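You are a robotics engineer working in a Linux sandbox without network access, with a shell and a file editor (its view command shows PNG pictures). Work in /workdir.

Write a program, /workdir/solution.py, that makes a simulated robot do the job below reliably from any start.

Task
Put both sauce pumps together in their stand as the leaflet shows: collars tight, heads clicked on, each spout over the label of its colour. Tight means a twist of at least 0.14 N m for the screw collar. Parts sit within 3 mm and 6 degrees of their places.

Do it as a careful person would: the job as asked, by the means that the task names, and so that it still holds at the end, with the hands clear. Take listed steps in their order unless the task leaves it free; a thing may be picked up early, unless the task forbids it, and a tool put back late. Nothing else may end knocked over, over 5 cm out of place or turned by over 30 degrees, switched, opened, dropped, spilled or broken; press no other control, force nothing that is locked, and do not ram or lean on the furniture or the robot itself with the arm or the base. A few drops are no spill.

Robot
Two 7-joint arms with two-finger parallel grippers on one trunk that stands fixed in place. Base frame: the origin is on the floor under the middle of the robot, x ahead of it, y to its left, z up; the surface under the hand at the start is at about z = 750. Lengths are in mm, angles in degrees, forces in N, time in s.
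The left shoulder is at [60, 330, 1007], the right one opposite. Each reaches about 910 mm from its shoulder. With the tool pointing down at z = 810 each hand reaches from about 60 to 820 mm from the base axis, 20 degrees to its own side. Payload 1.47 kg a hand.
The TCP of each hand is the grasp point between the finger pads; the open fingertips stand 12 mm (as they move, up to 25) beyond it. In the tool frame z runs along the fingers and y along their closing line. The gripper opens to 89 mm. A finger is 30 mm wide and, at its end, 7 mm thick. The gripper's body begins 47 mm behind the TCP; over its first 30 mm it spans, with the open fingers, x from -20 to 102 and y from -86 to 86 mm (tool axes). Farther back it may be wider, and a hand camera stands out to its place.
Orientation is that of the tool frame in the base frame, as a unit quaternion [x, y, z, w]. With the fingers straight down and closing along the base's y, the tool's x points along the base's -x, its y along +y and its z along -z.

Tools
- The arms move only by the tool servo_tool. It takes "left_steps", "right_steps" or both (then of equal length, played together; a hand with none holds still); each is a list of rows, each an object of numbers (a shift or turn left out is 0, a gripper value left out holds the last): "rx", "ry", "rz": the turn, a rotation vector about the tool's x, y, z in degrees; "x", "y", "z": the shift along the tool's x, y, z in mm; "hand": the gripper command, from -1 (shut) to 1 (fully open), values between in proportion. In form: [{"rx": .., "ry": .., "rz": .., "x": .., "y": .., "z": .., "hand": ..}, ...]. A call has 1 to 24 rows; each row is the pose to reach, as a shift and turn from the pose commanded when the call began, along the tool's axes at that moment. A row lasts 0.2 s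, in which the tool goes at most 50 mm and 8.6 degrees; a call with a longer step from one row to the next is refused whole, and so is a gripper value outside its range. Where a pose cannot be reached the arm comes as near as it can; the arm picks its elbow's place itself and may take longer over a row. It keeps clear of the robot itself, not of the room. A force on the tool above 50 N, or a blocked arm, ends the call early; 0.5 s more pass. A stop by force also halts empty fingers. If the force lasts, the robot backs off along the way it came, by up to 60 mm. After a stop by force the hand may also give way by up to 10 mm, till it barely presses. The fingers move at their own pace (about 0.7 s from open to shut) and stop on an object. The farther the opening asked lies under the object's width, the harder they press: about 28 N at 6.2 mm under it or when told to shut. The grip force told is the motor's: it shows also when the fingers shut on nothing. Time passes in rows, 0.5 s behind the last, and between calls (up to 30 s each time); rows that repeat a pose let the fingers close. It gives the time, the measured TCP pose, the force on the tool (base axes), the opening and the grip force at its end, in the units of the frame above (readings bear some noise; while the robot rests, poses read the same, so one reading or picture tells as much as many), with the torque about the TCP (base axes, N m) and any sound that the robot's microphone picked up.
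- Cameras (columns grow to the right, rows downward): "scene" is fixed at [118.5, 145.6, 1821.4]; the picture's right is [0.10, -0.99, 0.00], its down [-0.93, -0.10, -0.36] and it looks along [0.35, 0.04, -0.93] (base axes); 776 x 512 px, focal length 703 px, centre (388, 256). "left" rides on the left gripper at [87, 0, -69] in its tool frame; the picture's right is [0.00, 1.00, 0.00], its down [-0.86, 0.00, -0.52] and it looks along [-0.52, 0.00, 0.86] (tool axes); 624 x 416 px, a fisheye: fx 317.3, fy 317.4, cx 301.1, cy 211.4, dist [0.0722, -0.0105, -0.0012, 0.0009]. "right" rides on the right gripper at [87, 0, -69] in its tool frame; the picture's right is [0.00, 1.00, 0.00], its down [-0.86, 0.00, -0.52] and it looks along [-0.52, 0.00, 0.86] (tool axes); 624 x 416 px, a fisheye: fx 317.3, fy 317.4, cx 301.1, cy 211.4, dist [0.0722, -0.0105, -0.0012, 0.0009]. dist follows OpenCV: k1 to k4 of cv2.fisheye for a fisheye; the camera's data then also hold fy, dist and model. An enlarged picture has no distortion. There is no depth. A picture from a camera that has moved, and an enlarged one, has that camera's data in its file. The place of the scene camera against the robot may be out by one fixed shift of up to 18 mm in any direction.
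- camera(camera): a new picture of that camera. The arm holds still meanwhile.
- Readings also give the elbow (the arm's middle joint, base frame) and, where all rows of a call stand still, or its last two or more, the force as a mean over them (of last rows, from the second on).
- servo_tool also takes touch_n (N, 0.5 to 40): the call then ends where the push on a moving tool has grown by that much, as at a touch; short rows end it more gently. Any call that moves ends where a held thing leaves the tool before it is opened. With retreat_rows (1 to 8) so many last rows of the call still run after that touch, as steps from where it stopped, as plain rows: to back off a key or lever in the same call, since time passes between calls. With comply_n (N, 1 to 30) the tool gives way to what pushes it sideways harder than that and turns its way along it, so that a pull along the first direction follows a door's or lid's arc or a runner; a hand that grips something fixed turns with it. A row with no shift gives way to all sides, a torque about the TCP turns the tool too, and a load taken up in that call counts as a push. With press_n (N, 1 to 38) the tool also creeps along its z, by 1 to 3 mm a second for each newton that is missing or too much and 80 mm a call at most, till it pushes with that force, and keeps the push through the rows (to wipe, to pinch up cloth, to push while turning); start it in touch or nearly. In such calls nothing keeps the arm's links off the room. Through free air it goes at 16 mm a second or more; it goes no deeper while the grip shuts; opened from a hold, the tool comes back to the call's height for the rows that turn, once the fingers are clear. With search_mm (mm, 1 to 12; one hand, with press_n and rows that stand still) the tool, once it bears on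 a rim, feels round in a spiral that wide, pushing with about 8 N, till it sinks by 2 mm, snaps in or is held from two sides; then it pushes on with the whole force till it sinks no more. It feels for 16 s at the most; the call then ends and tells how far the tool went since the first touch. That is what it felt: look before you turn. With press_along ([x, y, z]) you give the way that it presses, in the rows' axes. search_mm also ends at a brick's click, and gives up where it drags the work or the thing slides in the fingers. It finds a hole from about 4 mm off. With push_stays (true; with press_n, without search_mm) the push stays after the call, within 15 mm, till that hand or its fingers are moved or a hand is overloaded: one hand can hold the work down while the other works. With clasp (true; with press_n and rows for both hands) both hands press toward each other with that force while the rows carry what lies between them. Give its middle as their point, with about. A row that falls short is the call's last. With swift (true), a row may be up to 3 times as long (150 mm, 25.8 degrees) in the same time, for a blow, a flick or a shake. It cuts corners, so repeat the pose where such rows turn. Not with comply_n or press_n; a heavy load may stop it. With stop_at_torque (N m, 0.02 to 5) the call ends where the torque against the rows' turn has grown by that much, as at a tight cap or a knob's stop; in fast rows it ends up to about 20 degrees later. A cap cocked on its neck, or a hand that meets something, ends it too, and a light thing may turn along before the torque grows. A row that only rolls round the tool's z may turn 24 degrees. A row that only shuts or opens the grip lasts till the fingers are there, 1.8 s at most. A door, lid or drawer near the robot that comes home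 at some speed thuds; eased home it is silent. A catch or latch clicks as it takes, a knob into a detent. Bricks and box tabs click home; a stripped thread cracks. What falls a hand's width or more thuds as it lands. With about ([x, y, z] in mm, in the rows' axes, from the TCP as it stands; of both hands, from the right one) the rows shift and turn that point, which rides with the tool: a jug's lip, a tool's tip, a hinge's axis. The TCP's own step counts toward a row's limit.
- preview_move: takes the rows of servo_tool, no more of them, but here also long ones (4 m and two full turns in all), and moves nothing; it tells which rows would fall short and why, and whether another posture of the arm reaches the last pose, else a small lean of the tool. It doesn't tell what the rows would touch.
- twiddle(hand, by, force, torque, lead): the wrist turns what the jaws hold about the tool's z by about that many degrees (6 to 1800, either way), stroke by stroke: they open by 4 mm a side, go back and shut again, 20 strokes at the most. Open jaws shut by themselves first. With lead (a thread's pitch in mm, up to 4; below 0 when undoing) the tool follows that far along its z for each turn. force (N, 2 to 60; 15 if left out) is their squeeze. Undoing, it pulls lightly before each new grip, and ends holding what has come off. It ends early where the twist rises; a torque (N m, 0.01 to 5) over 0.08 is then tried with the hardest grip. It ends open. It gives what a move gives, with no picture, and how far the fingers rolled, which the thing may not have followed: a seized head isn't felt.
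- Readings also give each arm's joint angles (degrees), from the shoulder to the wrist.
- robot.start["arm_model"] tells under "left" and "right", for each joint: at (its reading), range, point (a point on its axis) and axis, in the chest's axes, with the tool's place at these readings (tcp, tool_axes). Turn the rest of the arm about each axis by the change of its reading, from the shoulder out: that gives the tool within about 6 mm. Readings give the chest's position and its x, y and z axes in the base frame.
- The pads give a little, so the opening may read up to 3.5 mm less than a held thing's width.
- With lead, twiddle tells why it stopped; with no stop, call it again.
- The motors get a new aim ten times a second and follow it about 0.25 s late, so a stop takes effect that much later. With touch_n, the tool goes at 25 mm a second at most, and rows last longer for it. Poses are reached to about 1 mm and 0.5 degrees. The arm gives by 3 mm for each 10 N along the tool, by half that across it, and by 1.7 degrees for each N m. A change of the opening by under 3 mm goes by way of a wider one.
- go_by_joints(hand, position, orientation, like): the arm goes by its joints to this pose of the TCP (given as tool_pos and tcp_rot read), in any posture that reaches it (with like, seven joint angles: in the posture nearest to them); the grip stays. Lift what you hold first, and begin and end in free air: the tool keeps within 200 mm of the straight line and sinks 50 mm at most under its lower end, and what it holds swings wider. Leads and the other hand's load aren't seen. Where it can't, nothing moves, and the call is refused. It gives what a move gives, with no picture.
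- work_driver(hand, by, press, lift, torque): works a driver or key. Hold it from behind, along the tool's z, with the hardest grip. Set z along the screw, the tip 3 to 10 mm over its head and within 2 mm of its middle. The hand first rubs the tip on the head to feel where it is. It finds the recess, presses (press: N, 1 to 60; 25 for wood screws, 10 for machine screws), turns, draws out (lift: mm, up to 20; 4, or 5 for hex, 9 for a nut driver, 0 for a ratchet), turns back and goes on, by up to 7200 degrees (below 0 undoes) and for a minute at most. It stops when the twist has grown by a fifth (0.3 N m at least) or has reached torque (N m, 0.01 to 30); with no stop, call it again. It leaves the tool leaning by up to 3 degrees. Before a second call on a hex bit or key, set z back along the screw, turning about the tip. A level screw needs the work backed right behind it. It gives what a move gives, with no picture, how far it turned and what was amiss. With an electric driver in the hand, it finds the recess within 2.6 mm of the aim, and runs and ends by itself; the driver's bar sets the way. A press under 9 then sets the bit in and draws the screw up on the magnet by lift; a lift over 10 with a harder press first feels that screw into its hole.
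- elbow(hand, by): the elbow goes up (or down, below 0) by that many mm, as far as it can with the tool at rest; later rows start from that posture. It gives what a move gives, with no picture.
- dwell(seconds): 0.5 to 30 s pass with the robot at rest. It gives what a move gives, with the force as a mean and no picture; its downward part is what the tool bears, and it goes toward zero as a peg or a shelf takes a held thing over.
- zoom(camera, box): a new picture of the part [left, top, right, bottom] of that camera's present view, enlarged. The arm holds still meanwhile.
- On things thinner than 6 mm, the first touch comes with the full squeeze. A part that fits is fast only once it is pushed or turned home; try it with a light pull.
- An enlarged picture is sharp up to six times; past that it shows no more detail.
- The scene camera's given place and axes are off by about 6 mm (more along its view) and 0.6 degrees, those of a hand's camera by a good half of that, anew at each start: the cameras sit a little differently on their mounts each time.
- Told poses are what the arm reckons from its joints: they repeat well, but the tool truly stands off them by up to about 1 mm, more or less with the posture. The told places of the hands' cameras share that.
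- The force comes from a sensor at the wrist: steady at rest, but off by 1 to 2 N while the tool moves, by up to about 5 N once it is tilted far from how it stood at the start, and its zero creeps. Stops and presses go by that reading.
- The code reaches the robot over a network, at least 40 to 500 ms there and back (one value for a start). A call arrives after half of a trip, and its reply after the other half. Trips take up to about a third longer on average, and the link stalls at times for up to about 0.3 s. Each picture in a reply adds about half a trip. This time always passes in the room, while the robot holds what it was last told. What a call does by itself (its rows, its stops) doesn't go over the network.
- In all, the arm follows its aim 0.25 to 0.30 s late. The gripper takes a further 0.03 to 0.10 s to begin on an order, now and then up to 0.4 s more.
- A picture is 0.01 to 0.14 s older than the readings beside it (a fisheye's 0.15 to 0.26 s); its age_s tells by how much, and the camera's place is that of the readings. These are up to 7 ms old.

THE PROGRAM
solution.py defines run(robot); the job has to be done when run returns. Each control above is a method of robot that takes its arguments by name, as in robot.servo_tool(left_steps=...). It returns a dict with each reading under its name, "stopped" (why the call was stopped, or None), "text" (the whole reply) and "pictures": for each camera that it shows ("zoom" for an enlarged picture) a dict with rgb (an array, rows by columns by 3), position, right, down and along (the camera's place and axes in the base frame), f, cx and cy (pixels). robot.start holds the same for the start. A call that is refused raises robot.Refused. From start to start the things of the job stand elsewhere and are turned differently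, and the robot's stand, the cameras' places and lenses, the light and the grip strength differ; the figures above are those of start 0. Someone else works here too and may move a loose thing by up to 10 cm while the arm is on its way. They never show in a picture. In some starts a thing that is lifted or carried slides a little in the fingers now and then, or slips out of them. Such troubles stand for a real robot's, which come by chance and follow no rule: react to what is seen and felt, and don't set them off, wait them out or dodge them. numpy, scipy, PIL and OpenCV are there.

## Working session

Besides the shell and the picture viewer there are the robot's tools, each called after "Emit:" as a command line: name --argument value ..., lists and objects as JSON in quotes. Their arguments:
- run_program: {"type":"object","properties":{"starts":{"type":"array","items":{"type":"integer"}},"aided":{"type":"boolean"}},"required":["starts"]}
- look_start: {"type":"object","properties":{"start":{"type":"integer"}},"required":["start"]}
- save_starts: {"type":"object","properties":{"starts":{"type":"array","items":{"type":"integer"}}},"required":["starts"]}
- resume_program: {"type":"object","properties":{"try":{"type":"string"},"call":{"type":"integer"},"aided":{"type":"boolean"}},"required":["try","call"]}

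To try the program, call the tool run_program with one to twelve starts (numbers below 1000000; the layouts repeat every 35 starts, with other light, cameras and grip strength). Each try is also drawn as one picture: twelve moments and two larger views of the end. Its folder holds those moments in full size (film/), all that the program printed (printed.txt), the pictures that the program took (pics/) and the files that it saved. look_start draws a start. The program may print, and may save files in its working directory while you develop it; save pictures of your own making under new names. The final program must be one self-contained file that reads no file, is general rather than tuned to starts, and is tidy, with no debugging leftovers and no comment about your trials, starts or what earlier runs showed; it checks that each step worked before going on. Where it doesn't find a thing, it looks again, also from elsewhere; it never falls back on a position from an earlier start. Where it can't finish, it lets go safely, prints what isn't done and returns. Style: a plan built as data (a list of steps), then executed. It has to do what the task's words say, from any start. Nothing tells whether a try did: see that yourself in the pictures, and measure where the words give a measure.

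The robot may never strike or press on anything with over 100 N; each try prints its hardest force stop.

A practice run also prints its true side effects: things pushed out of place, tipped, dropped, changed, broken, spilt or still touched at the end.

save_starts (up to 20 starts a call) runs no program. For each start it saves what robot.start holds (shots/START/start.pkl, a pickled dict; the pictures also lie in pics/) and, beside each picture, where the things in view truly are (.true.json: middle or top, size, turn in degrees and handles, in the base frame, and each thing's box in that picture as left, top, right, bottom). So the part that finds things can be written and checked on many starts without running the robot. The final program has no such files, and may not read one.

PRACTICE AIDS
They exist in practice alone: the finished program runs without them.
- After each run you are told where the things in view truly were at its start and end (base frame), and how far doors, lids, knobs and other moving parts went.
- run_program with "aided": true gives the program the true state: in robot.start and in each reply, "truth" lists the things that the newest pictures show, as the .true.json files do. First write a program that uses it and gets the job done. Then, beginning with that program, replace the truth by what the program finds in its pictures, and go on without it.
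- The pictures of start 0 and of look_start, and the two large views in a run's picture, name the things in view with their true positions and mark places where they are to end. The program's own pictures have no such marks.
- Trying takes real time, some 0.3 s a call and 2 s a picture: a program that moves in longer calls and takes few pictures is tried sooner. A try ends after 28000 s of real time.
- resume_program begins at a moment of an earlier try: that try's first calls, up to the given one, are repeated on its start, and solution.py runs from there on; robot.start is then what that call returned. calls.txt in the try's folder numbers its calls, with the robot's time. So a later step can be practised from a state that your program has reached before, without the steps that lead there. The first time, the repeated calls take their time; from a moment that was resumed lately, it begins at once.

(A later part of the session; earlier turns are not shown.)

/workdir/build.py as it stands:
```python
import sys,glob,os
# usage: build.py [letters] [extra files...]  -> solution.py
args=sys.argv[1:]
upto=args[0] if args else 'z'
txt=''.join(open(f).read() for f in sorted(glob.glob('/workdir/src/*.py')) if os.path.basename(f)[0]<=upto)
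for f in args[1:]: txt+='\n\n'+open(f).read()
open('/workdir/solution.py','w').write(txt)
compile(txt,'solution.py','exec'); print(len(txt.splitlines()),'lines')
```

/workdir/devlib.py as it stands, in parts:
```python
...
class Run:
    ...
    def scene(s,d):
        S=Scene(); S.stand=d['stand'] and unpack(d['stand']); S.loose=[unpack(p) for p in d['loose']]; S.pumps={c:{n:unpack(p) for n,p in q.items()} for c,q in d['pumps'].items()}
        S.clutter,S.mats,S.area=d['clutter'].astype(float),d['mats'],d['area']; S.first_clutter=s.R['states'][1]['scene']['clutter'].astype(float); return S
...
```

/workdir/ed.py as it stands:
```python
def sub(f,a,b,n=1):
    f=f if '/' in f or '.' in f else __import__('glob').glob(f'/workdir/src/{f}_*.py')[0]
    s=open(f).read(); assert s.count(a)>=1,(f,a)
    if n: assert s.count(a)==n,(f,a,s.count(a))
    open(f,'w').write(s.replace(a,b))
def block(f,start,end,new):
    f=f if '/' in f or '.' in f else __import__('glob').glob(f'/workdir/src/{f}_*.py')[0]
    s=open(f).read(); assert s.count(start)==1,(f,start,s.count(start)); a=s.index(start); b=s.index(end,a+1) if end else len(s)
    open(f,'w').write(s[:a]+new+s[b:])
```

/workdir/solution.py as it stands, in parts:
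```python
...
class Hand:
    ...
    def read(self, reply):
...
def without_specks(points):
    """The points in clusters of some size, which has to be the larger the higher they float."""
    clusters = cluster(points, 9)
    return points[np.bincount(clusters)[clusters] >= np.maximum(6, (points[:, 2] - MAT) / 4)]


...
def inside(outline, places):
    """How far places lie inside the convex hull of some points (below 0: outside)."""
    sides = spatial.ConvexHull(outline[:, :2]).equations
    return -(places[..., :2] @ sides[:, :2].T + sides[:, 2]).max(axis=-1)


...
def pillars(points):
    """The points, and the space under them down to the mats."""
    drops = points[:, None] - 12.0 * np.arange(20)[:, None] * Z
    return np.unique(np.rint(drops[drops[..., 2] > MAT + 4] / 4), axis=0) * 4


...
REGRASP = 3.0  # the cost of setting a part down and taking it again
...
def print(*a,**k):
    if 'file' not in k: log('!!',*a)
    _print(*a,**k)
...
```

```bash
cd /workdir && cat src/j_plan.py; grep -n "def cluster" -A14 src/*.py; grep -n "def without_specks" -A10 src/*.py
```

```text
# ---------------------------------------------------------------- choosing a grasp

THIN = 5  # a grip narrower than this is on a wall, with a finger inside the part
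OPENING = 14  # how much wider than a part the fingers stand as they come and go


def opened(width):
    return round(min(width + OPENING, OPEN_GAP))


class Room:
    """Distances from the space that the gripper sweeps as it comes in along its fingers, and maybe shuts them."""

    LOW, HIGH, CELL = np.array([-90, -120, -170]), np.array([146, 120, 60]), 2.0

    def __init__(self, gap, shutting=False):
        xs, ys, zs = (np.arange(a, b + 1, self.CELL) for a, b in zip(self.LOW, self.HIGH))
        between = Shape().block((-15, 15), (-gap / 2, gap / 2), (-40, finger_tip(gap)), False)
        solids = np.vstack([gripper_shape(gap).solids] + [between.solids] * shutting)
        offsets = np.einsum("skj,nj->nsk", solids, np.column_stack([lattice(xs, ys, [0]), np.ones(len(xs) * len(ys))]))
        slopes = np.where(np.abs(solids[..., 2]) < 1e-6, 1e-6, solids[..., 2])
        last = np.where(slopes > 0, -offsets / slopes, np.inf).min(axis=2)
        first = np.where(slopes < 0, -offsets / slopes, -np.inf).max(axis=2)
        front = np.where(first < last, last, -np.inf).max(axis=1).reshape(len(xs), len(ys), 1)
        self.field = np.minimum(4 * self.CELL * ndimage.distance_transform_edt(zs > front), 255).astype(np.uint8)

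    def distances(self, tools, points):
        """From each of the tool's poses to each point."""
        turns = (tools[:, :3, :3] / self.CELL).astype(np.float32)
        origins = np.einsum("ni,nij->nj", tools[:, :3, 3], turns) + self.LOW / self.CELL - 0.5
        cells = (points.astype(np.float32) @ turns - origins[:, None].astype(np.float32)).astype(np.int32)
        return self.field.ravel()[np.ravel_multi_index(np.moveaxis(cells, -1, 0), self.field.shape, mode="clip")] / np.float32(4)

    def crowding(self, tools, points):
        """A cost that grows as the gripper nears the points."""
        batches = (self.distances(tools[k:k + 100], points) for k in range(0, len(tools), 100))
        return np.concatenate([3 * np.log1p((np.exp(-gaps / 3) + 3 * (gaps == 0)).sum(axis=1)) for gaps in batches])


room_for = functools.lru_cache(maxsize=16)(Room)


@functools.lru_cache(maxsize=None)
def grasps_of(kind):
    """The tool's poses in a part's frame that leave the part room, with the widths gripped and costs."""
    found = []
    skin = kind.shape.skin[::1 + len(kind.shape.skin) // 900]
    for hold in kind.holds:
        ways = np.array([hold.frame @ tool_pose((0, 0, 0), side, pitch)
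                         for side in hold.sides for pitch in hold.pitches])
        half, tip = hold.width / 2 + 1.5, finger_tip(hold.width)
        pads = lattice(np.linspace(-15.5, 15.5, 11), (-half, half), (tip + 0.3, tip - 8, tip - 16))
        for (rank, depth), aside in itertools.product(enumerate(hold.depths), (0, -6, 6, -11, 11)):
            tools = ways @ shift(aside, 0, depth - tip)
            for gap in (opened(hold.width + 4 - OPENING), opened(hold.width)):
                tools = tools[room_for(gap).distances(tools, skin).min(axis=1, initial=9) > 0]
            for back in (0, 40, HOVER) if kind.shape.blind else ():
                tools = tools[kind.shape.obliqueness((tools @ shift(z=-back) @ MOUNT)[:, :3, 3]) > kind.shape.blind + 5]
            if hold.width > THIN:
                tools = tools[depth_in(kind.shape.solids, carry_each(tools, pads)).max(axis=1) < 0]
            found += [(tool, hold.width, hold.cost + 0.5 * rank + aside ** 2 / 80) for tool in tools]
    return tuple(map(np.array, zip(*found)))


def fingertips(widths):
    """The corners of the fingertips in the tool's frame, for each width gripped."""
    corners = {width: lattice((-15, 0, 15), (-width / 2 - 14, -width / 2, width / 2, width / 2 + 14), [finger_tip(width)])
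               for width in set(widths)}
    return np.array([corners[width] for width in widths])


def squared(part):
    """The part's frame, turned about a round part's axis so that its y is level."""
    if not part.kind.round or abs(part.frame[2, 2]) > 0.995:
        return part.frame
    return part.frame @ spin(Z, math.degrees(math.atan2(part.frame[2, 1], part.frame[2, 0])))


@dataclass
class Goal:
    """Where a part may be taken, and on what terms."""

    frames: np.ndarray
    costs: np.ndarray
    floors: np.ndarray  # the least heights of the fingertips
    obstacles: np.ndarray
    lean: float
    drop: float = 0.0
    lever: float = np.inf
    sight: float = 0.0
    lift: float = 25.0  # the length of the straight way down


@dataclass
class Move:
    cost: float
    hand: Hand
    part: Part
    tool: np.ndarray  # where the part is gripped
    width: float
    target: np.ndarray  # where the part is to go


STEEPEST = 58.0
HOVER = 115.0


def posture_costs(hand, tools, lean, lift=26.0):
    """A first, cheap rating of the tool's poses, from which it has to rise straight up by `lift`."""
    tilt = np.degrees(np.arccos(np.clip(-tools[..., 2, 2], -1, 1)))
    stretch = hand.stretch(tools)
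    utmost = np.maximum(stretch, hand.stretch(tools, lift))
    outward = unit((tools[..., :3, 3] - hand.chain.shoulder) * (1, 1, 0))
    facing = np.sum(outward * tools[..., :3, 0], axis=-1)
    costs = (tilt / 30) ** 2 + np.maximum(0, stretch - 610) / 25 + np.maximum(0, 260 - stretch) / 50 + 0.3 * facing ** 2
    return np.where((tilt <= lean) & (utmost <= REACH), costs + 6 * np.exp(np.minimum(utmost - REACH, 0) / 4), np.inf)


def access_costs(scene, hand, tools, widths, obstacles, back):
    """The cost of reaching poses among the obstacles, coming from `back` behind them."""
    joints, reached = hand.chain.solve(tools)
    reached &= hand.chain.solve(tools @ shift(z=-back), joints, rounds=10)[1]
    costs = np.where(reached, np.maximum(0, np.abs(joints[:, 6]) - 140) / 20, np.inf)
    links = hand.chain.forward(joints)[1][:, 3:6]
    arm = np.linspace(links[:, 0], links[:, 2], 5)[2:]
    costs += np.maximum(0, 90 - spatial.KDTree(obstacles).query(arm)[0].min(axis=0)) / 3
    near = obstacles[spatial.KDTree(tools[:, :3, 3]).query(obstacles, distance_upper_bound=240)[0] < 240]
    for width in set(widths[reached]):
        these, gap = reached & (widths == width), opened(width)
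        costs[these] += room_for(gap, True).crowding(tools[these], near)
        corners = gripper_shape(gap).corners
        corners = carry_each(tools[these], corners[corners[:, 2] < -20])
        costs[these] += np.where((corners[..., 2] - scene.ground(corners)).min(axis=1) < 5, np.inf, 0)
    return costs


def choose(scene, hands, part, goal, failed=()):
    """The best way to take a part to a goal, or None; grasps like those that have failed rate worse."""
    grasps, widths, grasp_costs = grasps_of(part.kind)
    picks = squared(part) @ grasps
    tips = fingertips(widths)
    soles = carry_each(picks, tips)
    lift = (soles[..., 2] - scene.ground(soles)).min(axis=1)
    grasp_costs = np.where(lift > 0.3, grasp_costs + np.maximum(0, 2 - lift), np.inf) + (picks[:, 2, 1] / 0.25) ** 2
    for tool in failed:
        alike = np.linalg.norm(picks[:, :3, 3] - tool[:3, 3], axis=1) < 15
        grasp_costs = grasp_costs + 4 * alike * (np.einsum("nij,ij->n", picks[:, :3, :3], tool[:3, :3]) > 2.7)
    obstacles, best = scene.obstacles(scene.others(part)), None
    for hand in hands:
        first = grasp_costs + posture_costs(hand, picks, STEEPEST)
        usable = np.flatnonzero(np.isfinite(first))
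        bounds = first[usable] + best_deliveries(hand, goal, grasps[usable], tips[usable])
        order = np.argsort(bounds)[:np.isfinite(bounds).sum()]
        for start in range(0, len(order), 160):
            batch = order[start:start + 160]
            if best and (bounds[batch[0]] > best.cost - 0.5 or start > 800):
                break
            numbers = usable[batch]
            access = access_costs(scene, hand, picks[numbers], widths[numbers], obstacles, HOVER)
            keep = np.argsort(access + bounds[batch])[:20]
            numbers, taken = numbers[keep], first[numbers[keep]] + access[keep]
            tools, costs = deliveries(hand, goal, grasps[numbers], tips[numbers])
            costs += taken[:, None]
            pairs = np.array([(i, j) for i, row in enumerate(costs) for j in np.argsort(row)[:24] if np.isfinite(row[j])])
            if len(pairs):
                i, j = pairs.T
                totals = costs[i, j] + access_costs(scene, hand, tools[i, j], widths[numbers[i]], goal.obstacles, 40)
                k = totals.argmin()
                if totals[k] < (best.cost if best else np.inf):
                    best = Move(totals[k], hand, part, picks[numbers[i[k]]], widths[numbers[i[k]]], goal.frames[j[k]])
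    return best


def deliveries(hand, goal, grasps, tips):
    """The tool's pose and its cheap rating for each grasp at each of the goal's frames."""
    tools = goal.frames[None] @ grasps[:, None]
    lowest = (tools[..., 2, :3] @ tips.transpose(0, 2, 1)).min(axis=2) + tools[..., 2, 3]
    rise = np.maximum(0, goal.floors - lowest)
    tools[..., 2, 3] += rise
    lever = np.linalg.norm(np.einsum("nij,nj->ni", grasps[:, :2, :3], tips.mean(axis=1)) + grasps[:, :2, 3], axis=1)
    allowed = (rise <= goal.drop + 0.3) & (lever[:, None] <= goal.lever)
    blind = np.maximum(0, goal.sight - np.degrees(np.arccos(unit((grasps @ MOUNT)[:, :3, 3])[:, 2:]))) / 4
    costs = goal.costs + rise / 30 + blind + posture_costs(hand, tools, goal.lean, np.maximum(0, goal.lift - rise))
    return tools, np.where(allowed, costs, np.inf)


def best_deliveries(hand, goal, grasps, tips):
    return np.concatenate([deliveries(hand, goal, grasps[k:k + 200], tips[k:k + 200])[1].min(axis=1, initial=np.inf)
                           for k in range(0, len(grasps) + 1, 200)])


# ---------------------------------------------------------------- the way to a seat

REGRASP = 3.0  # the cost of setting a part down and taking it again


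def seat_goal(scene, part, name, colour):
    seat, mouth = SEATS[name], scene.mouth(name, colour)
    frames = scene.seat(name, colour) @ part.kind.symmetries
    own = [scene.stand, *scene.pumps[colour].values()]
    skin = np.vstack([other.skin for other in own])
    obstacles = scene.obstacles([other for other in scene.others(part) if other not in own])
    obstacles = np.vstack([obstacles, skin[np.linalg.norm(skin[:, :2] - mouth[:2, 3], axis=1) > 58]])
    floors = np.full(len(frames), mouth[2, 3] + seat.tips)
    return Goal(frames, np.zeros(len(frames)), floors, obstacles, seat.lean, seat.drop, seat.lever, seat.sight,
                seat.depth + seat.stem + 5)


def roomy_spots(scene, hands, part, onward):
    """A few free places to set a part down, with their costs."""
    spots, room = scene.free_spots(part)
    costs = REGRASP + 60 / room + np.linalg.norm(spots - part.middle, axis=1) / 600
    handy = np.min([np.abs(np.linalg.norm((spots - hand.chain.shoulder)[:, :2], axis=1) - 500).clip(150) / 15
                    + onward[hand].min() for hand in hands], axis=0)
    chosen = []
    for k in np.argsort(costs + handy):
        if len(chosen) < 8 and all(np.linalg.norm(spots[k] - spots[other]) > 70 for other in chosen):
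            chosen.append(k)
    return spots[chosen], costs[chosen]


def resting_goal(scene, hands, part, rests, onward):
    """Free places to set a part down, rated by the way on from there; `onward` rates each hand's grasps."""
    grasps, widths, grasp_costs = grasps_of(part.kind)
    spots, costs = roomy_spots(scene, hands, part, onward)
    places = np.array([upright(*spot, yaw) for spot in spots for yaw in range(0, 360, 30)]).reshape(-1, 4, 4)
    obstacles, frames, ratings = scene.obstacles(scene.others(part)), [], []
    for rest in rests:
        way = part.kind.resting(rest)
        picks, tipping = part.kind.settled(way) @ grasps, angle(part.kind.settled(way)[2, :3], way[2, :3])
        soles = np.einsum("nj,nkj->nk", picks[:, 2, :3], fingertips(widths)).min(axis=1) + picks[:, 2, 3]
        apt = np.flatnonzero((picks[:, 2, 2] < -0.5) & (np.abs(picks[:, 2, 1]) < 0.2) & (soles > 0.3))
        rating = np.full(len(places), np.inf)
        for hand in hands if len(apt) else ():
            tools = places[:, None] @ picks[apt]
            rough = posture_costs(hand, tools, STEEPEST) + (onward[hand] + grasp_costs)[apt]
            i, j = np.repeat(np.arange(len(places)), 3), np.resize(np.argsort(rough, axis=1)[:, :3], 3 * len(places))
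            i, j = i[np.isfinite(rough[i, j])], j[np.isfinite(rough[i, j])]
            if len(i):
                access = access_costs(scene, hand, tools[i, j], widths[apt[j]], obstacles, HOVER)
                np.minimum.at(rating, i, rough[i, j] + access)
        rolls = turns(Z, *np.arange(0, 360, max(part.kind.period, 90))) if rest[2, 2] < 0.999 else LEVEL
        for roll, flip in itertools.product(rolls, LEVEL + part.kind.flips[:1]):
            frames.append(places @ way @ roll @ flip)
            ratings.append(np.repeat(costs, 12) + tipping / 8 + rating)
    frames = np.concatenate(frames)
    return Goal(frames, np.concatenate(ratings), scene.ground(frames[:, :3, 3]) + 1, obstacles, STEEPEST)


def next_move(scene, hands, part, name, colour, failed):
    """The best move toward the part's seat, and whether it ends there."""
    grasps, widths, _ = grasps_of(part.kind)
    goal = seat_goal(scene, part, name, colour)
    direct = best = choose(scene, hands, part, goal, failed)
    if direct and direct.cost < 2 * REGRASP:
        return direct, True
    onward = {hand: best_deliveries(hand, goal, grasps, fingertips(widths)) for hand in hands}
    lean = np.degrees(np.arccos(np.clip(-grasps[:, 2, 2], -1, 1)))
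    detour = np.where(lean <= STEEPEST, 2 * REGRASP + (lean / 30) ** 2, np.inf)
    roundabout = {hand: np.minimum(onward[hand], detour) for hand in hands}
    for rests, costs in ((LEVEL, onward), (part.kind.tipped + part.kind.halfway, roundabout)):
        if rests and (not best or best.cost > 2 * REGRASP):
            move = choose(scene, hands, part, resting_goal(scene, hands, part, rests, costs), failed)
            best = move if move and (not best or move.cost < best.cost) else best
    if not best:
        as_it_lies = [bend(squared(part)[2, :3], Z)]
        goal = resting_goal(scene, hands, part, as_it_lies, {hand: np.zeros(len(grasps)) for hand in hands})
        best = choose(scene, hands, part, goal, failed)
    return best, best is direct
src/g_volume.py:5:def cluster(points, distance):
src/g_volume.py-6-    """The number of each point's cluster."""
src/g_volume.py-7-    tree = spatial.KDTree(points)
src/g_volume.py-8-    return csgraph.connected_components(tree.sparse_distance_matrix(tree, distance), directed=False)[1]
src/g_volume.py-9-
src/g_volume.py-10-
src/g_volume.py-11-def without_specks(points):
src/g_volume.py-12-    """The points in clusters of some size, which has to be the larger the higher they float."""
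src/g_volume.py-13-    clusters = cluster(points, 9)
src/g_volume.py-14-    return points[np.bincount(clusters)[clusters] >= np.maximum(6, (points[:, 2] - MAT) / 4)]
src/g_volume.py-15-
src/g_volume.py-16-
src/g_volume.py-17-class FlatEdges:
src/g_volume.py-18-    """A view's edges as seen from straight above: maps at 2 mm a pixel on the table, and a list of the strong ones."""
src/g_volume.py-19-
src/g_volume.py:11:def without_specks(points):
src/g_volume.py-12-    """The points in clusters of some size, which has to be the larger the higher they float."""
src/g_volume.py-13-    clusters = cluster(points, 9)
src/g_volume.py-14-    return points[np.bincount(clusters)[clusters] >= np.maximum(6, (points[:, 2] - MAT) / 4)]
src/g_volume.py-15-
src/g_volume.py-16-
src/g_volume.py-17-class FlatEdges:
src/g_volume.py-18-    """A view's edges as seen from straight above: maps at 2 mm a pixel on the table, and a list of the strong ones."""
src/g_volume.py-19-
src/g_volume.py-20-    SPAN, BINS = 330, 8
src/g_volume.py-21-
```

```bash
cd /workdir && export OMP_NUM_THREADS=1 OPENBLAS_NUM_THREADS=1 PYTHONPATH=.:$PYTHONPATH && python3 - <<'E'
from ed import *
sub('j','''    costs = REGRASP + 60 / room + np.linalg.norm(spots - part.middle, axis=1) / 600
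''','''    costs = REGRASP + 60 / room + np.linalg.norm(spots - part.middle, axis=1) / 600
    costs += np.maximum(0, 1 - inside(scene.area, spots) / 60)
''')
E
python3 build.py l && python3 - <<'E'
import numpy as np
exec(open('solution.py').read())
try: print(without_specks(np.zeros((0,3))).shape)
except Exception as e: print('ERR',repr(e))
try: print(pillars(np.zeros((0,3))).shape)
except Exception as e: print('ERR',repr(e))
print(without_specks(np.array([[1.,2,800]])).shape)
E
cat t_plan.py | head -40; awk 'length>130' solution.py | wc -l; awk 'length>120' solution.py | wc -l
```

```text
2443 lines
(0, 3)
(0, 3)
(0, 3)
from devlib import *
class FakeRobot:
    def __init__(s,n): s.start=pickle.load(open(f'shots/{n%35}/start.pkl','rb'))
def desc(m,part):
    if m is None: return 'None'
    g=inverse(part.frame)@m.tool; t=m.target@inverse(squared(part))@m.tool
    return f'{m.cost:.1f} {m.hand.side[0]} w{m.width} lean {angle(m.tool[:3,2],-Z):.0f}->{angle(t[:3,2],-Z):.0f} tip {carry(g,[0,0,finger_tip(m.width)]).round()} to {m.target[:3,3].round()} t{Part(part.kind,m.target).tilt:.0f}'
def setup(run,state=1):
    R=Run(run); S=R.scene(R.R['states'][state]['scene']); F=FakeRobot(int(run.split('start')[1]))
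    for p in S.parts: S.clutter=S.clutter[~p.accounts_for(S.clutter)]
    return S,[Hand(F,'left'),Hand(F,'right')]
def route(S,H,p,name,colour,verbose=True):
    out=[]
    for k in range(5):
        t1=time.time(); m,direct=next_move(S,H,p,name,colour,[])
        out.append(f'{time.time()-t1:.0f}s '+desc(m,p))
        if direct or m is None: break
        p.frame=p.kind.settled(m.target)
    return out
if __name__=='__main__':
  for run in sys.argv[1:]:
    S,H=setup(run); print(run)
    for name in SEATS:
        for colour in POCKETS:
            c=[p for p in S.loose if p.kind is kind_for(name,colour)]
            if not c: continue
            p=c[0]; print(f'  {name} {p.middle.round()} t{p.tilt:.0f}',' | '.join(route(S,H,p,name,colour)),flush=True)
            S.loose.remove(p); S.pumps[colour][name]=Part(p.kind,S.seat(name,colour))
1
34
```

```bash
cd /workdir && cat src/a_geom.py src/b_kin.py src/d_hand.py
```

```text
import contextlib
import copy
import functools
import itertools
import math
import operator
from dataclasses import dataclass, field

import cv2
import numpy as np
from scipy import ndimage, optimize, spatial
from scipy.sparse import csgraph
from scipy.spatial.transform import Rotation

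# ---------------------------------------------------------------- geometry
# Lengths are in mm and angles in degrees.  A pose is a 4 x 4 matrix.

X, Y, Z = np.eye(3)
inverse = np.linalg.inv


def unit(v):
    v = np.asarray(v, float)
    return v / np.maximum(np.linalg.norm(v, axis=-1, keepdims=True), 1e-12)


def pose(turn=None, place=(0, 0, 0)):
    out = np.eye(4)
    if turn is not None:
        out[:3, :3] = turn
    out[:3, 3] = place
    return out


def shift(x=0.0, y=0.0, z=0.0):
    return pose(None, (x, y, z))


def spin(axis, degrees):
    return pose(Rotation.from_rotvec(unit(axis) * degrees, degrees=True).as_matrix())


def nudge(six):
    """The pose made of a shift and a rotation vector."""
    return pose(Rotation.from_rotvec(six[3:], degrees=True).as_matrix(), six[:3])


def carry(frame, points):
    return np.asarray(points, float) @ frame[:3, :3].T + frame[:3, 3]


def carry_each(frames, points):
    """The points as each of the frames carries them."""
    return points @ frames[:, :3, :3].transpose(0, 2, 1) + frames[:, None, :3, 3]


def moved(frame, by):
    """The pose shifted along the base's axes."""
    return shift(*by) @ frame


def turn_of(frame):
    return Rotation.from_matrix(frame[:3, :3]).as_rotvec(degrees=True)


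def angle(a, b):
    return math.degrees(math.acos(np.clip(unit(a) @ unit(b), -1, 1)))


def yaw_of(frame):
    return math.degrees(math.atan2(frame[1, 0], frame[0, 0]))


def heading(degrees):
    return np.array([math.cos(math.radians(degrees)), math.sin(math.radians(degrees)), 0.0])


def wrap(degrees, period=360.0):
    return (degrees + period / 2) % period - period / 2


def bend(source, target):
    """The least rotation that takes one direction to another."""
    axis = np.cross(unit(source), unit(target))
    if np.linalg.norm(axis) < 1e-9:
        axis = np.cross(source, X if abs(unit(source)[0]) < 0.9 else Y)
    return spin(axis, angle(source, target))


def upright(x, y, z, yaw=0.0):
    return shift(x, y, z) @ spin(Z, yaw)


def aligned(frame, axis=Z):
    """The pose, tipped about its origin till its z lies along the axis."""
    return pose((bend(frame[:3, 2], axis) @ frame)[:3, :3], frame[:3, 3])


def tool_pose(place, yaw, pitch=0.0):
    """Fingers down, the camera's side toward `yaw`, the fingers swung toward that side by `pitch`."""
    return upright(*place, yaw) @ spin(X, 180) @ spin(Y, pitch)


# ---------------------------------------------------------------- arm kinematics

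def small_turns(matrices):
    """The rotation vectors of some rotations short of half a turn, in radians."""
    axes = (matrices - matrices.transpose(0, 2, 1))[:, (2, 0, 1), (1, 2, 0)]
    sizes = np.arctan2(np.linalg.norm(axes, axis=1), np.trace(matrices, axis1=1, axis2=2) - 1)
    return unit(axes) * sizes[:, None]


class Chain:
    """One arm's joints, for many postures at once."""

    def __init__(self, model, chest):
        self.at = np.array(model["at"], float)
        self.low, self.high = np.array(model["range"], float).T
        self.points = carry(chest, model["point"])
        self.axes = unit(np.array(model["axis"], float) @ chest[:3, :3].T)
        turn = Rotation.from_matrix(np.array(model["tool_axes"], float).T).as_matrix()
        self.tool = chest @ pose(turn, model["tcp"])
        self.shoulder = self.points[0]
        self.cross = np.array([np.cross(np.eye(3), a) for a in self.axes])

    def forward(self, joints):
        """The tool's poses, and each joint's place and axis."""
        turns = np.radians(np.atleast_2d(joints) - self.at)
        count = len(turns)
        turn, place = np.tile(np.eye(3), (count, 1, 1)), np.zeros((count, 3))
        points, axes = np.empty((count, 7, 3)), np.empty((count, 7, 3))
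        for j, cross in enumerate(self.cross):
            points[:, j], axes[:, j] = turn @ self.points[j] + place, turn @ self.axes[j]
            sin, cos = np.sin(turns[:, j, None, None]), np.cos(turns[:, j, None, None])
            turn = turn @ (np.eye(3) + sin * cross + (1 - cos) * (cross @ cross))
            place = points[:, j] - turn @ self.points[j]
        frames = np.tile(np.eye(4), (count, 1, 1))
        frames[:, :3, :3], frames[:, :3, 3] = turn, place
        return frames @ self.tool, points, axes

    def plain_postures(self, targets):
        """Elbow up, the arm in the upright plane through the target, the wrist rolled to suit."""
        joints = np.tile([0.0, 15, 0, 100, 0, 80, 0], (len(targets), 1))
        ahead = self.forward(joints[0])[0][0, :3, 3] - self.shoulder
        wrist = targets[:, :3, 3] - 200 * targets[:, :3, 2] - self.shoulder
        swing = np.degrees(np.arctan2(wrist[:, 1], wrist[:, 0]) - math.atan2(ahead[1], ahead[0]))
        joints[:, 0] = wrap(swing) * np.sign(self.axes[0, 2])
        tools, _, axes = self.forward(joints)
        rest = tools[:, :3, :3].transpose(0, 2, 1) @ targets[:, :3, :3]
        roll = np.degrees(np.arctan2(rest[:, 1, 0] - rest[:, 0, 1], rest[:, 0, 0] + rest[:, 1, 1]))
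        joints[:, 6] = roll * np.sign(np.sum(axes[:, 6] * tools[:, :3, 2], axis=1))
        return joints

    def solve(self, targets, seeds=None, rounds=30):
        """Joint angles for the poses, and whether each is reached with room to spare."""
        targets = np.asarray(targets).reshape(-1, 4, 4)
        joints = self.plain_postures(targets) if seeds is None else np.array(seeds, float).reshape(-1, 7)
        low, high = self.low + JOINT_MARGIN, self.high - JOINT_MARGIN
        low[3] = ELBOW_LEAST
        for k in range(rounds + 1):
            joints = np.clip(joints, low, high)
            tools, points, axes = self.forward(joints)
            miss = targets[:, :3, :3] @ tools[:, :3, :3].transpose(0, 2, 1)
            error = np.hstack([(targets[:, :3, 3] - tools[:, :3, 3]) / 300, small_turns(miss)])
            if k == rounds:
                break
            jacobian = np.concatenate([np.cross(axes, tools[:, None, :3, 3] - points) / 300, axes], axis=2)
            freedom = np.clip(np.minimum(joints - low, high - joints) / 6, 0.02, 1)
            pull = np.zeros_like(joints)
            if k < rounds - 6:
                pull[:, 2] = -0.3 * np.radians(joints[:, 2])
                pull[:, 6] = -np.radians(joints[:, 6] - np.clip(joints[:, 6], low[6] + 10, high[6] - 10))
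            weighted = jacobian * freedom[:, :, None]
            normal = jacobian.transpose(0, 2, 1) @ weighted + 2e-4 * np.eye(6)
            wanted = error - np.einsum("nji,nj->ni", jacobian, pull)
            step = pull + (weighted @ np.linalg.solve(normal, wanted[:, :, None]))[:, :, 0]
            joints = joints + np.degrees(step / np.maximum(1, np.abs(step).max(axis=1, keepdims=True) / 0.35))
        reached = np.abs(error).max(axis=1) < 2e-3
        return joints, reached


JOINT_MARGIN = 12.0
ELBOW_LEAST = 30.0


# ---------------------------------------------------------------- pictures and hands

TABLE = 750.0
MAT = 758.0
GROUND = (TABLE + MAT) / 2
OPEN_GAP = 88.7
SHADE = np.float32(math.log(267 / 12) / 255)
MOUNT = pose(np.array([[0, 1, 0], [-0.8559, 0, -0.5171], [-0.5171, 0, 0.8559]]).T, (86.6, 0, -69.5))


WRIST, CRANK = 246.8, 76.0  # the wrist joint lies so far behind the grasp point, and so far off the tool's axis
REACH = 647.0  # from the shoulder to the wrist joint


class Trouble(Exception):
    """A step did not work; `place` is where to look again."""

    def __init__(self, what, place=None):
        super().__init__(what)
        self.place = place


class Lost(Trouble):
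    """A part has to be searched for all over the table."""


class Lens:
    """What is known of a hand's camera beyond its told place."""

    def __init__(self, data):
        self.matrix = np.array([[data["f"], 0, data["cx"]], [0, data["fy"], data["cy"]], [0, 0, 1]])
        self.dist = np.array(data["dist"], float)
        self.size = data["rgb"].shape[1::-1]
        self.offset, self.gains, self.known = np.eye(4), np.ones(3), False

    def box(self, centre, half):
        """The fisheye's box that gives a zoom round a direction (both as tangents)."""
        corners = np.array([[[centre[0] + a * half, centre[1] + b * half] for a in (-1, 1) for b in (-0.6, 0.6)]])
        pixels = cv2.fisheye.distortPoints(corners, self.matrix, self.dist)[0]
        low = np.clip(pixels.min(axis=0), 0, np.array(self.size) - 24)
        high = np.clip(pixels.max(axis=0), low + 24, self.size)
        return [int(round(v)) for v in (*low, *high)]


class View:
    """An enlarged picture with its camera.  Its shade is the logarithm of the brightness, in steps of SHADE."""

    def __init__(self, data, lens, tool, gap):
        self.shade = np.rint(cv2.GaussianBlur(np.log1p(data["rgb"] / np.float32(12)), (0, 0), 0.7) / SHADE).astype(np.uint8)
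        turn = Rotation.from_matrix(np.array([data["right"], data["down"], data["along"]]).T).as_matrix()
        self.told = pose(turn, data["position"])
        self.matrix = np.array([[data["f"], 0, data["cx"] - 0.5], [0, data["f"], data["cy"] - 0.5], [0, 0, 1]])
        self.lens, self.tool, self.gap = lens, tool, gap

    @property
    def frame(self):
        return self.told @ self.lens.offset

    @property
    def eye(self):
        return self.frame[:3, 3]

    def own_solids(self):
        """What the camera sees of its own gripper."""
        return gripper_shape(round(self.gap)).solids_at(self.tool)[:11]

    def clear(self):
        """The pixels that the gripper leaves free."""
        height, width = self.shade.shape[:2]
        pixels = lattice(np.arange(4, width, 8), np.arange(4, height, 8), [1])
        far = carry(self.frame, 300 * pixels @ inverse(self.matrix).T)
        free = ~hidden(far, self.eye, self.own_solids).reshape(-1, len(range(4, height, 8))).T
        return cv2.resize(cv2.erode(free.astype(np.uint8), np.ones((5, 5))), (width, height))

    def behind(self, part):
        """This view, with a part that its hand holds in the way."""
        view = copy.copy(self)
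        view.own_solids = np.vstack([self.own_solids, part.shape.solids_at(self.tool @ part.frame)])
        return view

    def plane_map(self, corner, z=TABLE):
        """From a 1 mm grid on a level plane to pixels."""
        grid = np.array([[1, 0, corner[0]], [0, 1, corner[1]], [0, 0, z], [0, 0, 1]])
        return self.matrix @ inverse(self.frame)[:3] @ grid

    def flatten(self, image, corner, size, z=TABLE):
        """An image of this view, laid on a level plane at 1 mm a pixel."""
        return cv2.warpPerspective(image, self.plane_map(corner, z), size, flags=cv2.INTER_LINEAR | cv2.WARP_INVERSE_MAP)

    def shows(self, points):
        pixels, depths = self.project(points)
        return (depths > 20) & ((pixels > 3) & (pixels < np.array(self.shade.shape[1::-1]) - 4)).all(axis=-1)

    def project(self, points):
        """Pixels and depths of points in the base frame."""
        local = carry(inverse(self.frame), points) @ self.matrix.T
        return local[..., :2] / np.maximum(local[..., 2:], 1e-6), local[..., 2]

    def shades(self, points):
        """The logarithm of the red, green and blue seen at any array of points."""
        pixels = self.project(points)[0].reshape(len(points), -1, 2).astype(np.float32)
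        values = cv2.remap(self.shade, pixels, None, cv2.INTER_LINEAR, borderMode=cv2.BORDER_REPLICATE)
        return SHADE * values.reshape(points.shape)

    def colours(self, points):
        return 12 * np.expm1(self.shades(points)) * self.lens.gains


class Hand:
    """One arm with its gripper and camera."""

    def __init__(self, robot, side):
        start = robot.start
        self.robot, self.side, self.outward = robot, side, 1 if side == "left" else -1
        chest = pose(np.array(start["chest axes"], float).T, start["chest position"])
        self.chain = Chain(start["arm_model"][side], chest)
        self.lens = Lens(start["pictures"][side])
        self.load, self.parked = None, False
        self.read(start)
        self.tare = self.force  # as read at the last picture

    def read(self, reply):
        def value(name):
            return np.array(reply[f"{self.side}_{name}"], float)

        self.pose = pose(Rotation.from_quat(value("tcp_rot")).as_matrix(), value("tool_pos"))
        self.joints, self.force, self.moment = value("joint angles"), value("contact_force"), value("moment")
        self.gap, self.squeeze = float(value("finger_gap")), float(value("grip_force"))
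        return reply

    def bearing(self, place):
        """The direction and level distance of a place from the shoulder."""
        x, y = place[:2] - self.chain.shoulder[:2]
        return math.degrees(math.atan2(y, x)), math.hypot(x, y)

    @property
    def held(self):
        """The load's pose in the base frame."""
        return self.pose @ self.load.frame

    @property
    def body(self):
        """The corners of the gripper and its load, in the tool's frame."""
        return np.vstack([gripper_shape(18).corners] + ([self.load.corners] if self.load else []))

    def stretch(self, tools, lift=0.0):
        """How far from the shoulder the wrist joint has to be at the least, with the tool so much higher."""
        way = tools[..., :3, 3] + np.multiply.outer(lift, Z) - WRIST * tools[..., :3, 2] - self.chain.shoulder
        along = np.sum(way * tools[..., :3, 2], axis=-1)
        return np.hypot(along, np.linalg.norm(np.cross(way, tools[..., :3, 2]), axis=-1) - CRANK)

    def above(self, tool, floor):
        """The pose raised till the gripper and its load clear a height, and drawn in to stay within reach."""
        tool = moved(tool, max(0, floor - carry(tool, self.body)[:, 2].min()) * Z)
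        inward = unit((self.chain.shoulder - carry(tool, -WRIST * Z)) * (1, 1, 0))
        for _ in range(4):
            tool = moved(tool, max(0, self.stretch(tool) - REACH + 6) * inward)
        return tool

    def checked(self, reply, may_stop=False):
        """Take in the reply to a move."""
        gap, stopped = self.gap, self.read(reply)["stopped"] or ""
        if self.load and ("left the tool" in stopped or self.gap < least_gap(max(gap, self.load.width))):
            name, self.load = self.load.kind.name, None
            raise Trouble(f"the {name} slipped out of the fingers", self.pose[:3, 3])
        if stopped and not may_stop:
            raise Trouble(f"the {self.side} arm was stopped: {stopped}", self.pose[:3, 3])
        return reply

    def servo(self, rows, **options):
        return self.checked(self.robot.servo_tool(**{f"{self.side}_steps": rows}, **options), bool(options))

    def rest(self, seconds=0.5):
        return self.checked(self.robot.dwell(seconds=seconds))

    def grip(self, gap):
        return self.servo([{"hand": float(np.clip(2 * gap / OPEN_GAP - 1, -1, 1))}])

    def follow(self, path, **options):
        """Go through poses, a row each where they lie near enough together."""
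        path = [step for start, end in zip([self.pose, *path], path) for step in straight(start, end, 45, 7.5)]
        for first in range(0, len(path), 24):
            steps = inverse(self.pose) @ np.array(path[first:first + 24])
            rows = [dict(zip(ROW, map(float, (*step[:3, 3], *turn_of(step))))) for step in steps]
            reply = self.servo(rows, **options)
            if reply["stopped"] or self.miss(path[:first + 24][-1]) > 4:
                break
        return reply

    def miss(self, target):
        """How far the tool is from a pose, a degree counting as a millimetre."""
        step = inverse(self.pose) @ target
        return np.linalg.norm([*step[:3, 3], *turn_of(step)])

    def glide(self, target, pace=30.0, **options):
        """Go in a straight line."""
        return self.follow(straight(self.pose, target, pace), **options)

    def arc(self, joints, pace):
        """The poses, a row apart, on the way that turns all joints evenly."""
        frames = self.chain.forward(np.linspace(self.joints, joints, 160))[0]
        frames[:, :3, 3] += np.outer(np.linspace(1, 0, 160), self.pose[:3, 3] - frames[0, :3, 3])
        turns = Rotation.from_matrix(frames[:, :3, :3])
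        effort = np.maximum(np.linalg.norm(np.diff(frames[:, :3, 3], axis=0), axis=1) / pace,
                            np.degrees((turns[:-1].inv() * turns[1:]).magnitude()) / TURN_PACE)
        marks = np.linspace(0, effort.sum(), math.ceil(effort.sum()) + 2)[1:]
        return frames[np.minimum(np.searchsorted(np.cumsum(effort), marks) + 1, 159)]

    def jump(self, target, joints):
        """Go by the joints; tells whether the robot found a way."""
        try:
            self.checked(self.robot.go_by_joints(
                hand=self.side, position=[float(v) for v in target[:3, 3]],
                orientation=[float(v) for v in Rotation.from_matrix(target[:3, :3]).as_quat()],
                like=[float(v) for v in joints]))
        except self.robot.Refused:
            return False
        return True

    def zoom(self, centre, half):
        self.rest()
        self.tare = self.force
        reply = self.robot.zoom(camera=self.side, box=self.lens.box(centre, half))
        return View(reply["pictures"]["zoom"], self.lens, self.pose, self.gap)

    def look_at(self, points, margin=0.0):
        """An enlarged picture that takes in the points."""
        local = carry(inverse(self.pose @ MOUNT @ self.lens.offset), points).reshape(-1, 3)
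        tangents = local[:, :2] / local[:, 2:]
        low, high = tangents.min(axis=0), tangents.max(axis=0)
        return self.zoom((low + high) / 2, max((high - low).max() / 2 + margin / local[:, 2].min(), 0.16))


ROW = ("x", "y", "z", "rx", "ry", "rz")
TURN_PACE = 7.0


def least_gap(width):
    """The least opening that the fingers may read with something this wide between them."""
    return max(width - 5, 0.4 * width)


def straight(start, target, pace, turn_pace=TURN_PACE):
    """The poses, a row apart, on the straight way between two."""
    step = inverse(start) @ target
    six = np.array([*step[:3, 3], *turn_of(step)])
    count = math.ceil(max(np.linalg.norm(six[:3]) / pace, np.linalg.norm(six[3:]) / turn_pace, 1))
    return [start @ nudge(six * k / count) for k in range(1, count + 1)]


def camera_pose(eye, yaw, pitch):
    """The tool's pose that puts the camera at the eye."""
    tool = tool_pose((0, 0, 0), yaw, pitch)
    return moved(tool, eye - (tool @ MOUNT)[:3, 3])
```

```bash
cd /workdir && awk 'length>120 {print FILENAME":"FNR": "length": "$0}' src/*.py; python3 -m pyflakes solution.py 2>&1 | head
```

```text
src/c_shapes.py:113: 126:     return -(np.einsum("skj,...j->...sk", solids[..., :3], points) + solids[..., 3]).max(axis=-1).min(axis=-1, initial=np.inf)
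src/d_hand.py:51: 124:         self.shade = np.rint(cv2.GaussianBlur(np.log1p(data["rgb"] / np.float32(12)), (0, 0), 0.7) / SHADE).astype(np.uint8)
src/d_hand.py:92: 121:         return cv2.warpPerspective(image, self.plane_map(corner, z), size, flags=cv2.INTER_LINEAR | cv2.WARP_INVERSE_MAP)
src/f_calib.py:75: 121:         return np.concatenate([(spots[:, 0] - spots[:, 1]).ravel(), offsets * np.tile([0.1] * 3 + [1] * 3, len(lenses))])
src/f_calib.py:81: 122:         found = optimize.least_squares(misses, np.zeros(6 * len(lenses)), loss="soft_l1", f_scale=0.4, args=(pairs, rays))
src/g_volume.py:34: 123:             strength *= power >= cv2.remap(power, xs + side * np.cos(normal), ys + side * np.sin(normal), cv2.INTER_LINEAR)
src/g_volume.py:81: 122:         first, last = (np.clip((flat.eye[:2] + side * flat.SPAN / scale - self.low) / self.CELL, 0, self.size).astype(int)
src/h_find.py:47: 123:         return np.array([turn @ flip for turn in turns(Z, *np.arange(0, 360, self.period)) for flip in LEVEL + self.flips])
src/h_find.py:57: 124:         return shift(*carry(new, self.shape.middle)) @ bend(old[:3, 2], new[:3, 2]) @ shift(*-carry(old, self.shape.middle))
src/h_find.py:79: 121:                  for tilt in tilts for turn in np.arange(0, self.period, 360 / round(18 * math.sin(math.radians(tilt))))]
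src/h_find.py:102: 124:           *(Hold(shift(26 * side, 0, 44) @ spin(Y, 90 * side), 88, (SNUG_DEPTH,), ACROSS, 4, (-45, -30, -15, 0, 15, 30, 45))
src/h_find.py:107: 121:          [Hold(shift(z=10), 54, (4, 2, 0), ACROSS), *(Hold(shift(0, y, 10), 54, (4, 2), ACROSS, 1.5) for y in (-28, 28)),
src/h_find.py:109: 129:          [LEVEL + turns(X, 8) + turns(Y, 13)], [OVERTURNED, turns(X, 20, 35), turns(Y, 25, 40), turns(X, 90)], turns(X, 90, -90),
src/h_find.py:112: 128:          [Hold(shift(z=100), 26.8, (5.5, 2)), Hold(shift(z=62), 26.8, (8, 4), cost=0.5), Hold(shift(z=20), 26.8, (8,), cost=1)],
src/h_find.py:122: 122:          [Hold(shift(z=60), 10, (8, 4)), Hold(shift(z=45), 10, (7, 4, 2), cost=0.3), Hold(shift(z=6), 20.3, (4,), cost=1),
src/h_find.py:133: 129:            [LEVEL, turns(X, -83, 83)], [OVERTURNED, turns(X, -40, 40)], turns(X, -83, 83), turns(X, -110, -25, -12, 12, 25, 110),
src/h_find.py:193: 129:         near = [other for other in others if np.linalg.norm(self.middle - other.middle) < self.shape.radius + other.shape.radius]
src/h_find.py:243: 121:     rims = [np.vstack([lattice((-x, x), np.linspace(-36, 36, 9), [88]), lattice(np.linspace(-16, 16, 5), (-y, y), [88])])
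src/h_find.py:264: 121:         return double if openness(double.frame, views, blockers) > openness(part.frame, views, blockers) + 0.04 else part
src/i_scene.py:54: 126:         samples = np.vstack([view.flatten(view.shade, corner, size)[table & (view.flatten(view.clear, corner, size) > 0)][::9]
src/i_scene.py:121: 125:         """The part's pose; pictures hardly tell how far a spring is screwed along its coils, but it stands on the ground."""
src/i_scene.py:147: 127:             heights = np.maximum(heights, cv2.dilate(tops, cv2.getStructuringElement(cv2.MORPH_ELLIPSE, (2 * berth + 1,) * 2)))
src/j_plan.py:34: 129:         return self.field.ravel()[np.ravel_multi_index(np.moveaxis(cells, -1, 0), self.field.shape, mode="clip")] / np.float32(4)
src/j_plan.py:69: 122:     corners = {width: lattice((-15, 0, 15), (-width / 2 - 14, -width / 2, width / 2, width / 2 + 14), [finger_tip(width)])
src/j_plan.py:166: 122:             pairs = np.array([(i, j) for i, row in enumerate(costs) for j in np.argsort(row)[:24] if np.isfinite(row[j])])
src/k_skills.py:49: 127:         heights = ndimage.grey_dilation(heights, structure=np.minimum(0, 50.0 - 50 * np.abs(np.arange(-5, 6))), mode="nearest")
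src/k_skills.py:156: 125:             unmoved = seen.belief > 0.8 and np.linalg.norm(seen.middle - part.middle) < 4 and abs(seen.tilt - part.tilt) < 15
src/k_skills.py:200: 121:                 afar = examine(part.kind, seen.frame, views_of(seen.middle, views), (1, 1, 1.5, 1, 1, 1), scene.parts, 4)
src/k_skills.py:209: 124:         rivals += [examine(part.kind, near.frame @ twin, views, slack, blockers, 4, anchor) for twin in part.kind.twins[:2]]
src/k_skills.py:244: 125:             part.frame = next(scene.seat("plunger", colour) for colour, pump in scene.pumps.items() if part in pump.values())
src/k_skills.py:307: 121:         """The way round a part that all but fills the opening: one finger nudges it along, then the other comes down."""
src/k_skills.py:312: 133:         steps = (3.5, edge - 15, slant), (3.5, edge, slant), *[(-2.5, edge, slant)] * 2, *[(-2.5, edge, level)] * 2, (-2.5, 0, level)
src/k_skills.py:493: 125:         """Put the fingers of the handier hand round a fitted part, as straight from above as it reaches; gives that hand."""
src/l_main.py:19: 125:     return plan + [Step(f"see that the {colour} spout is over its label", Fitter.aim_spout, (colour,)) for colour in POCKETS]
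python3.13: No module named pyflakes
```

```bash
cd /workdir && python3 build.py l exp/devlog.py && free -m | head -2
```

```text
2533 lines
               total        used        free      shared  buff/cache   available
Mem:            3984         368        3489          13         375        3615
```

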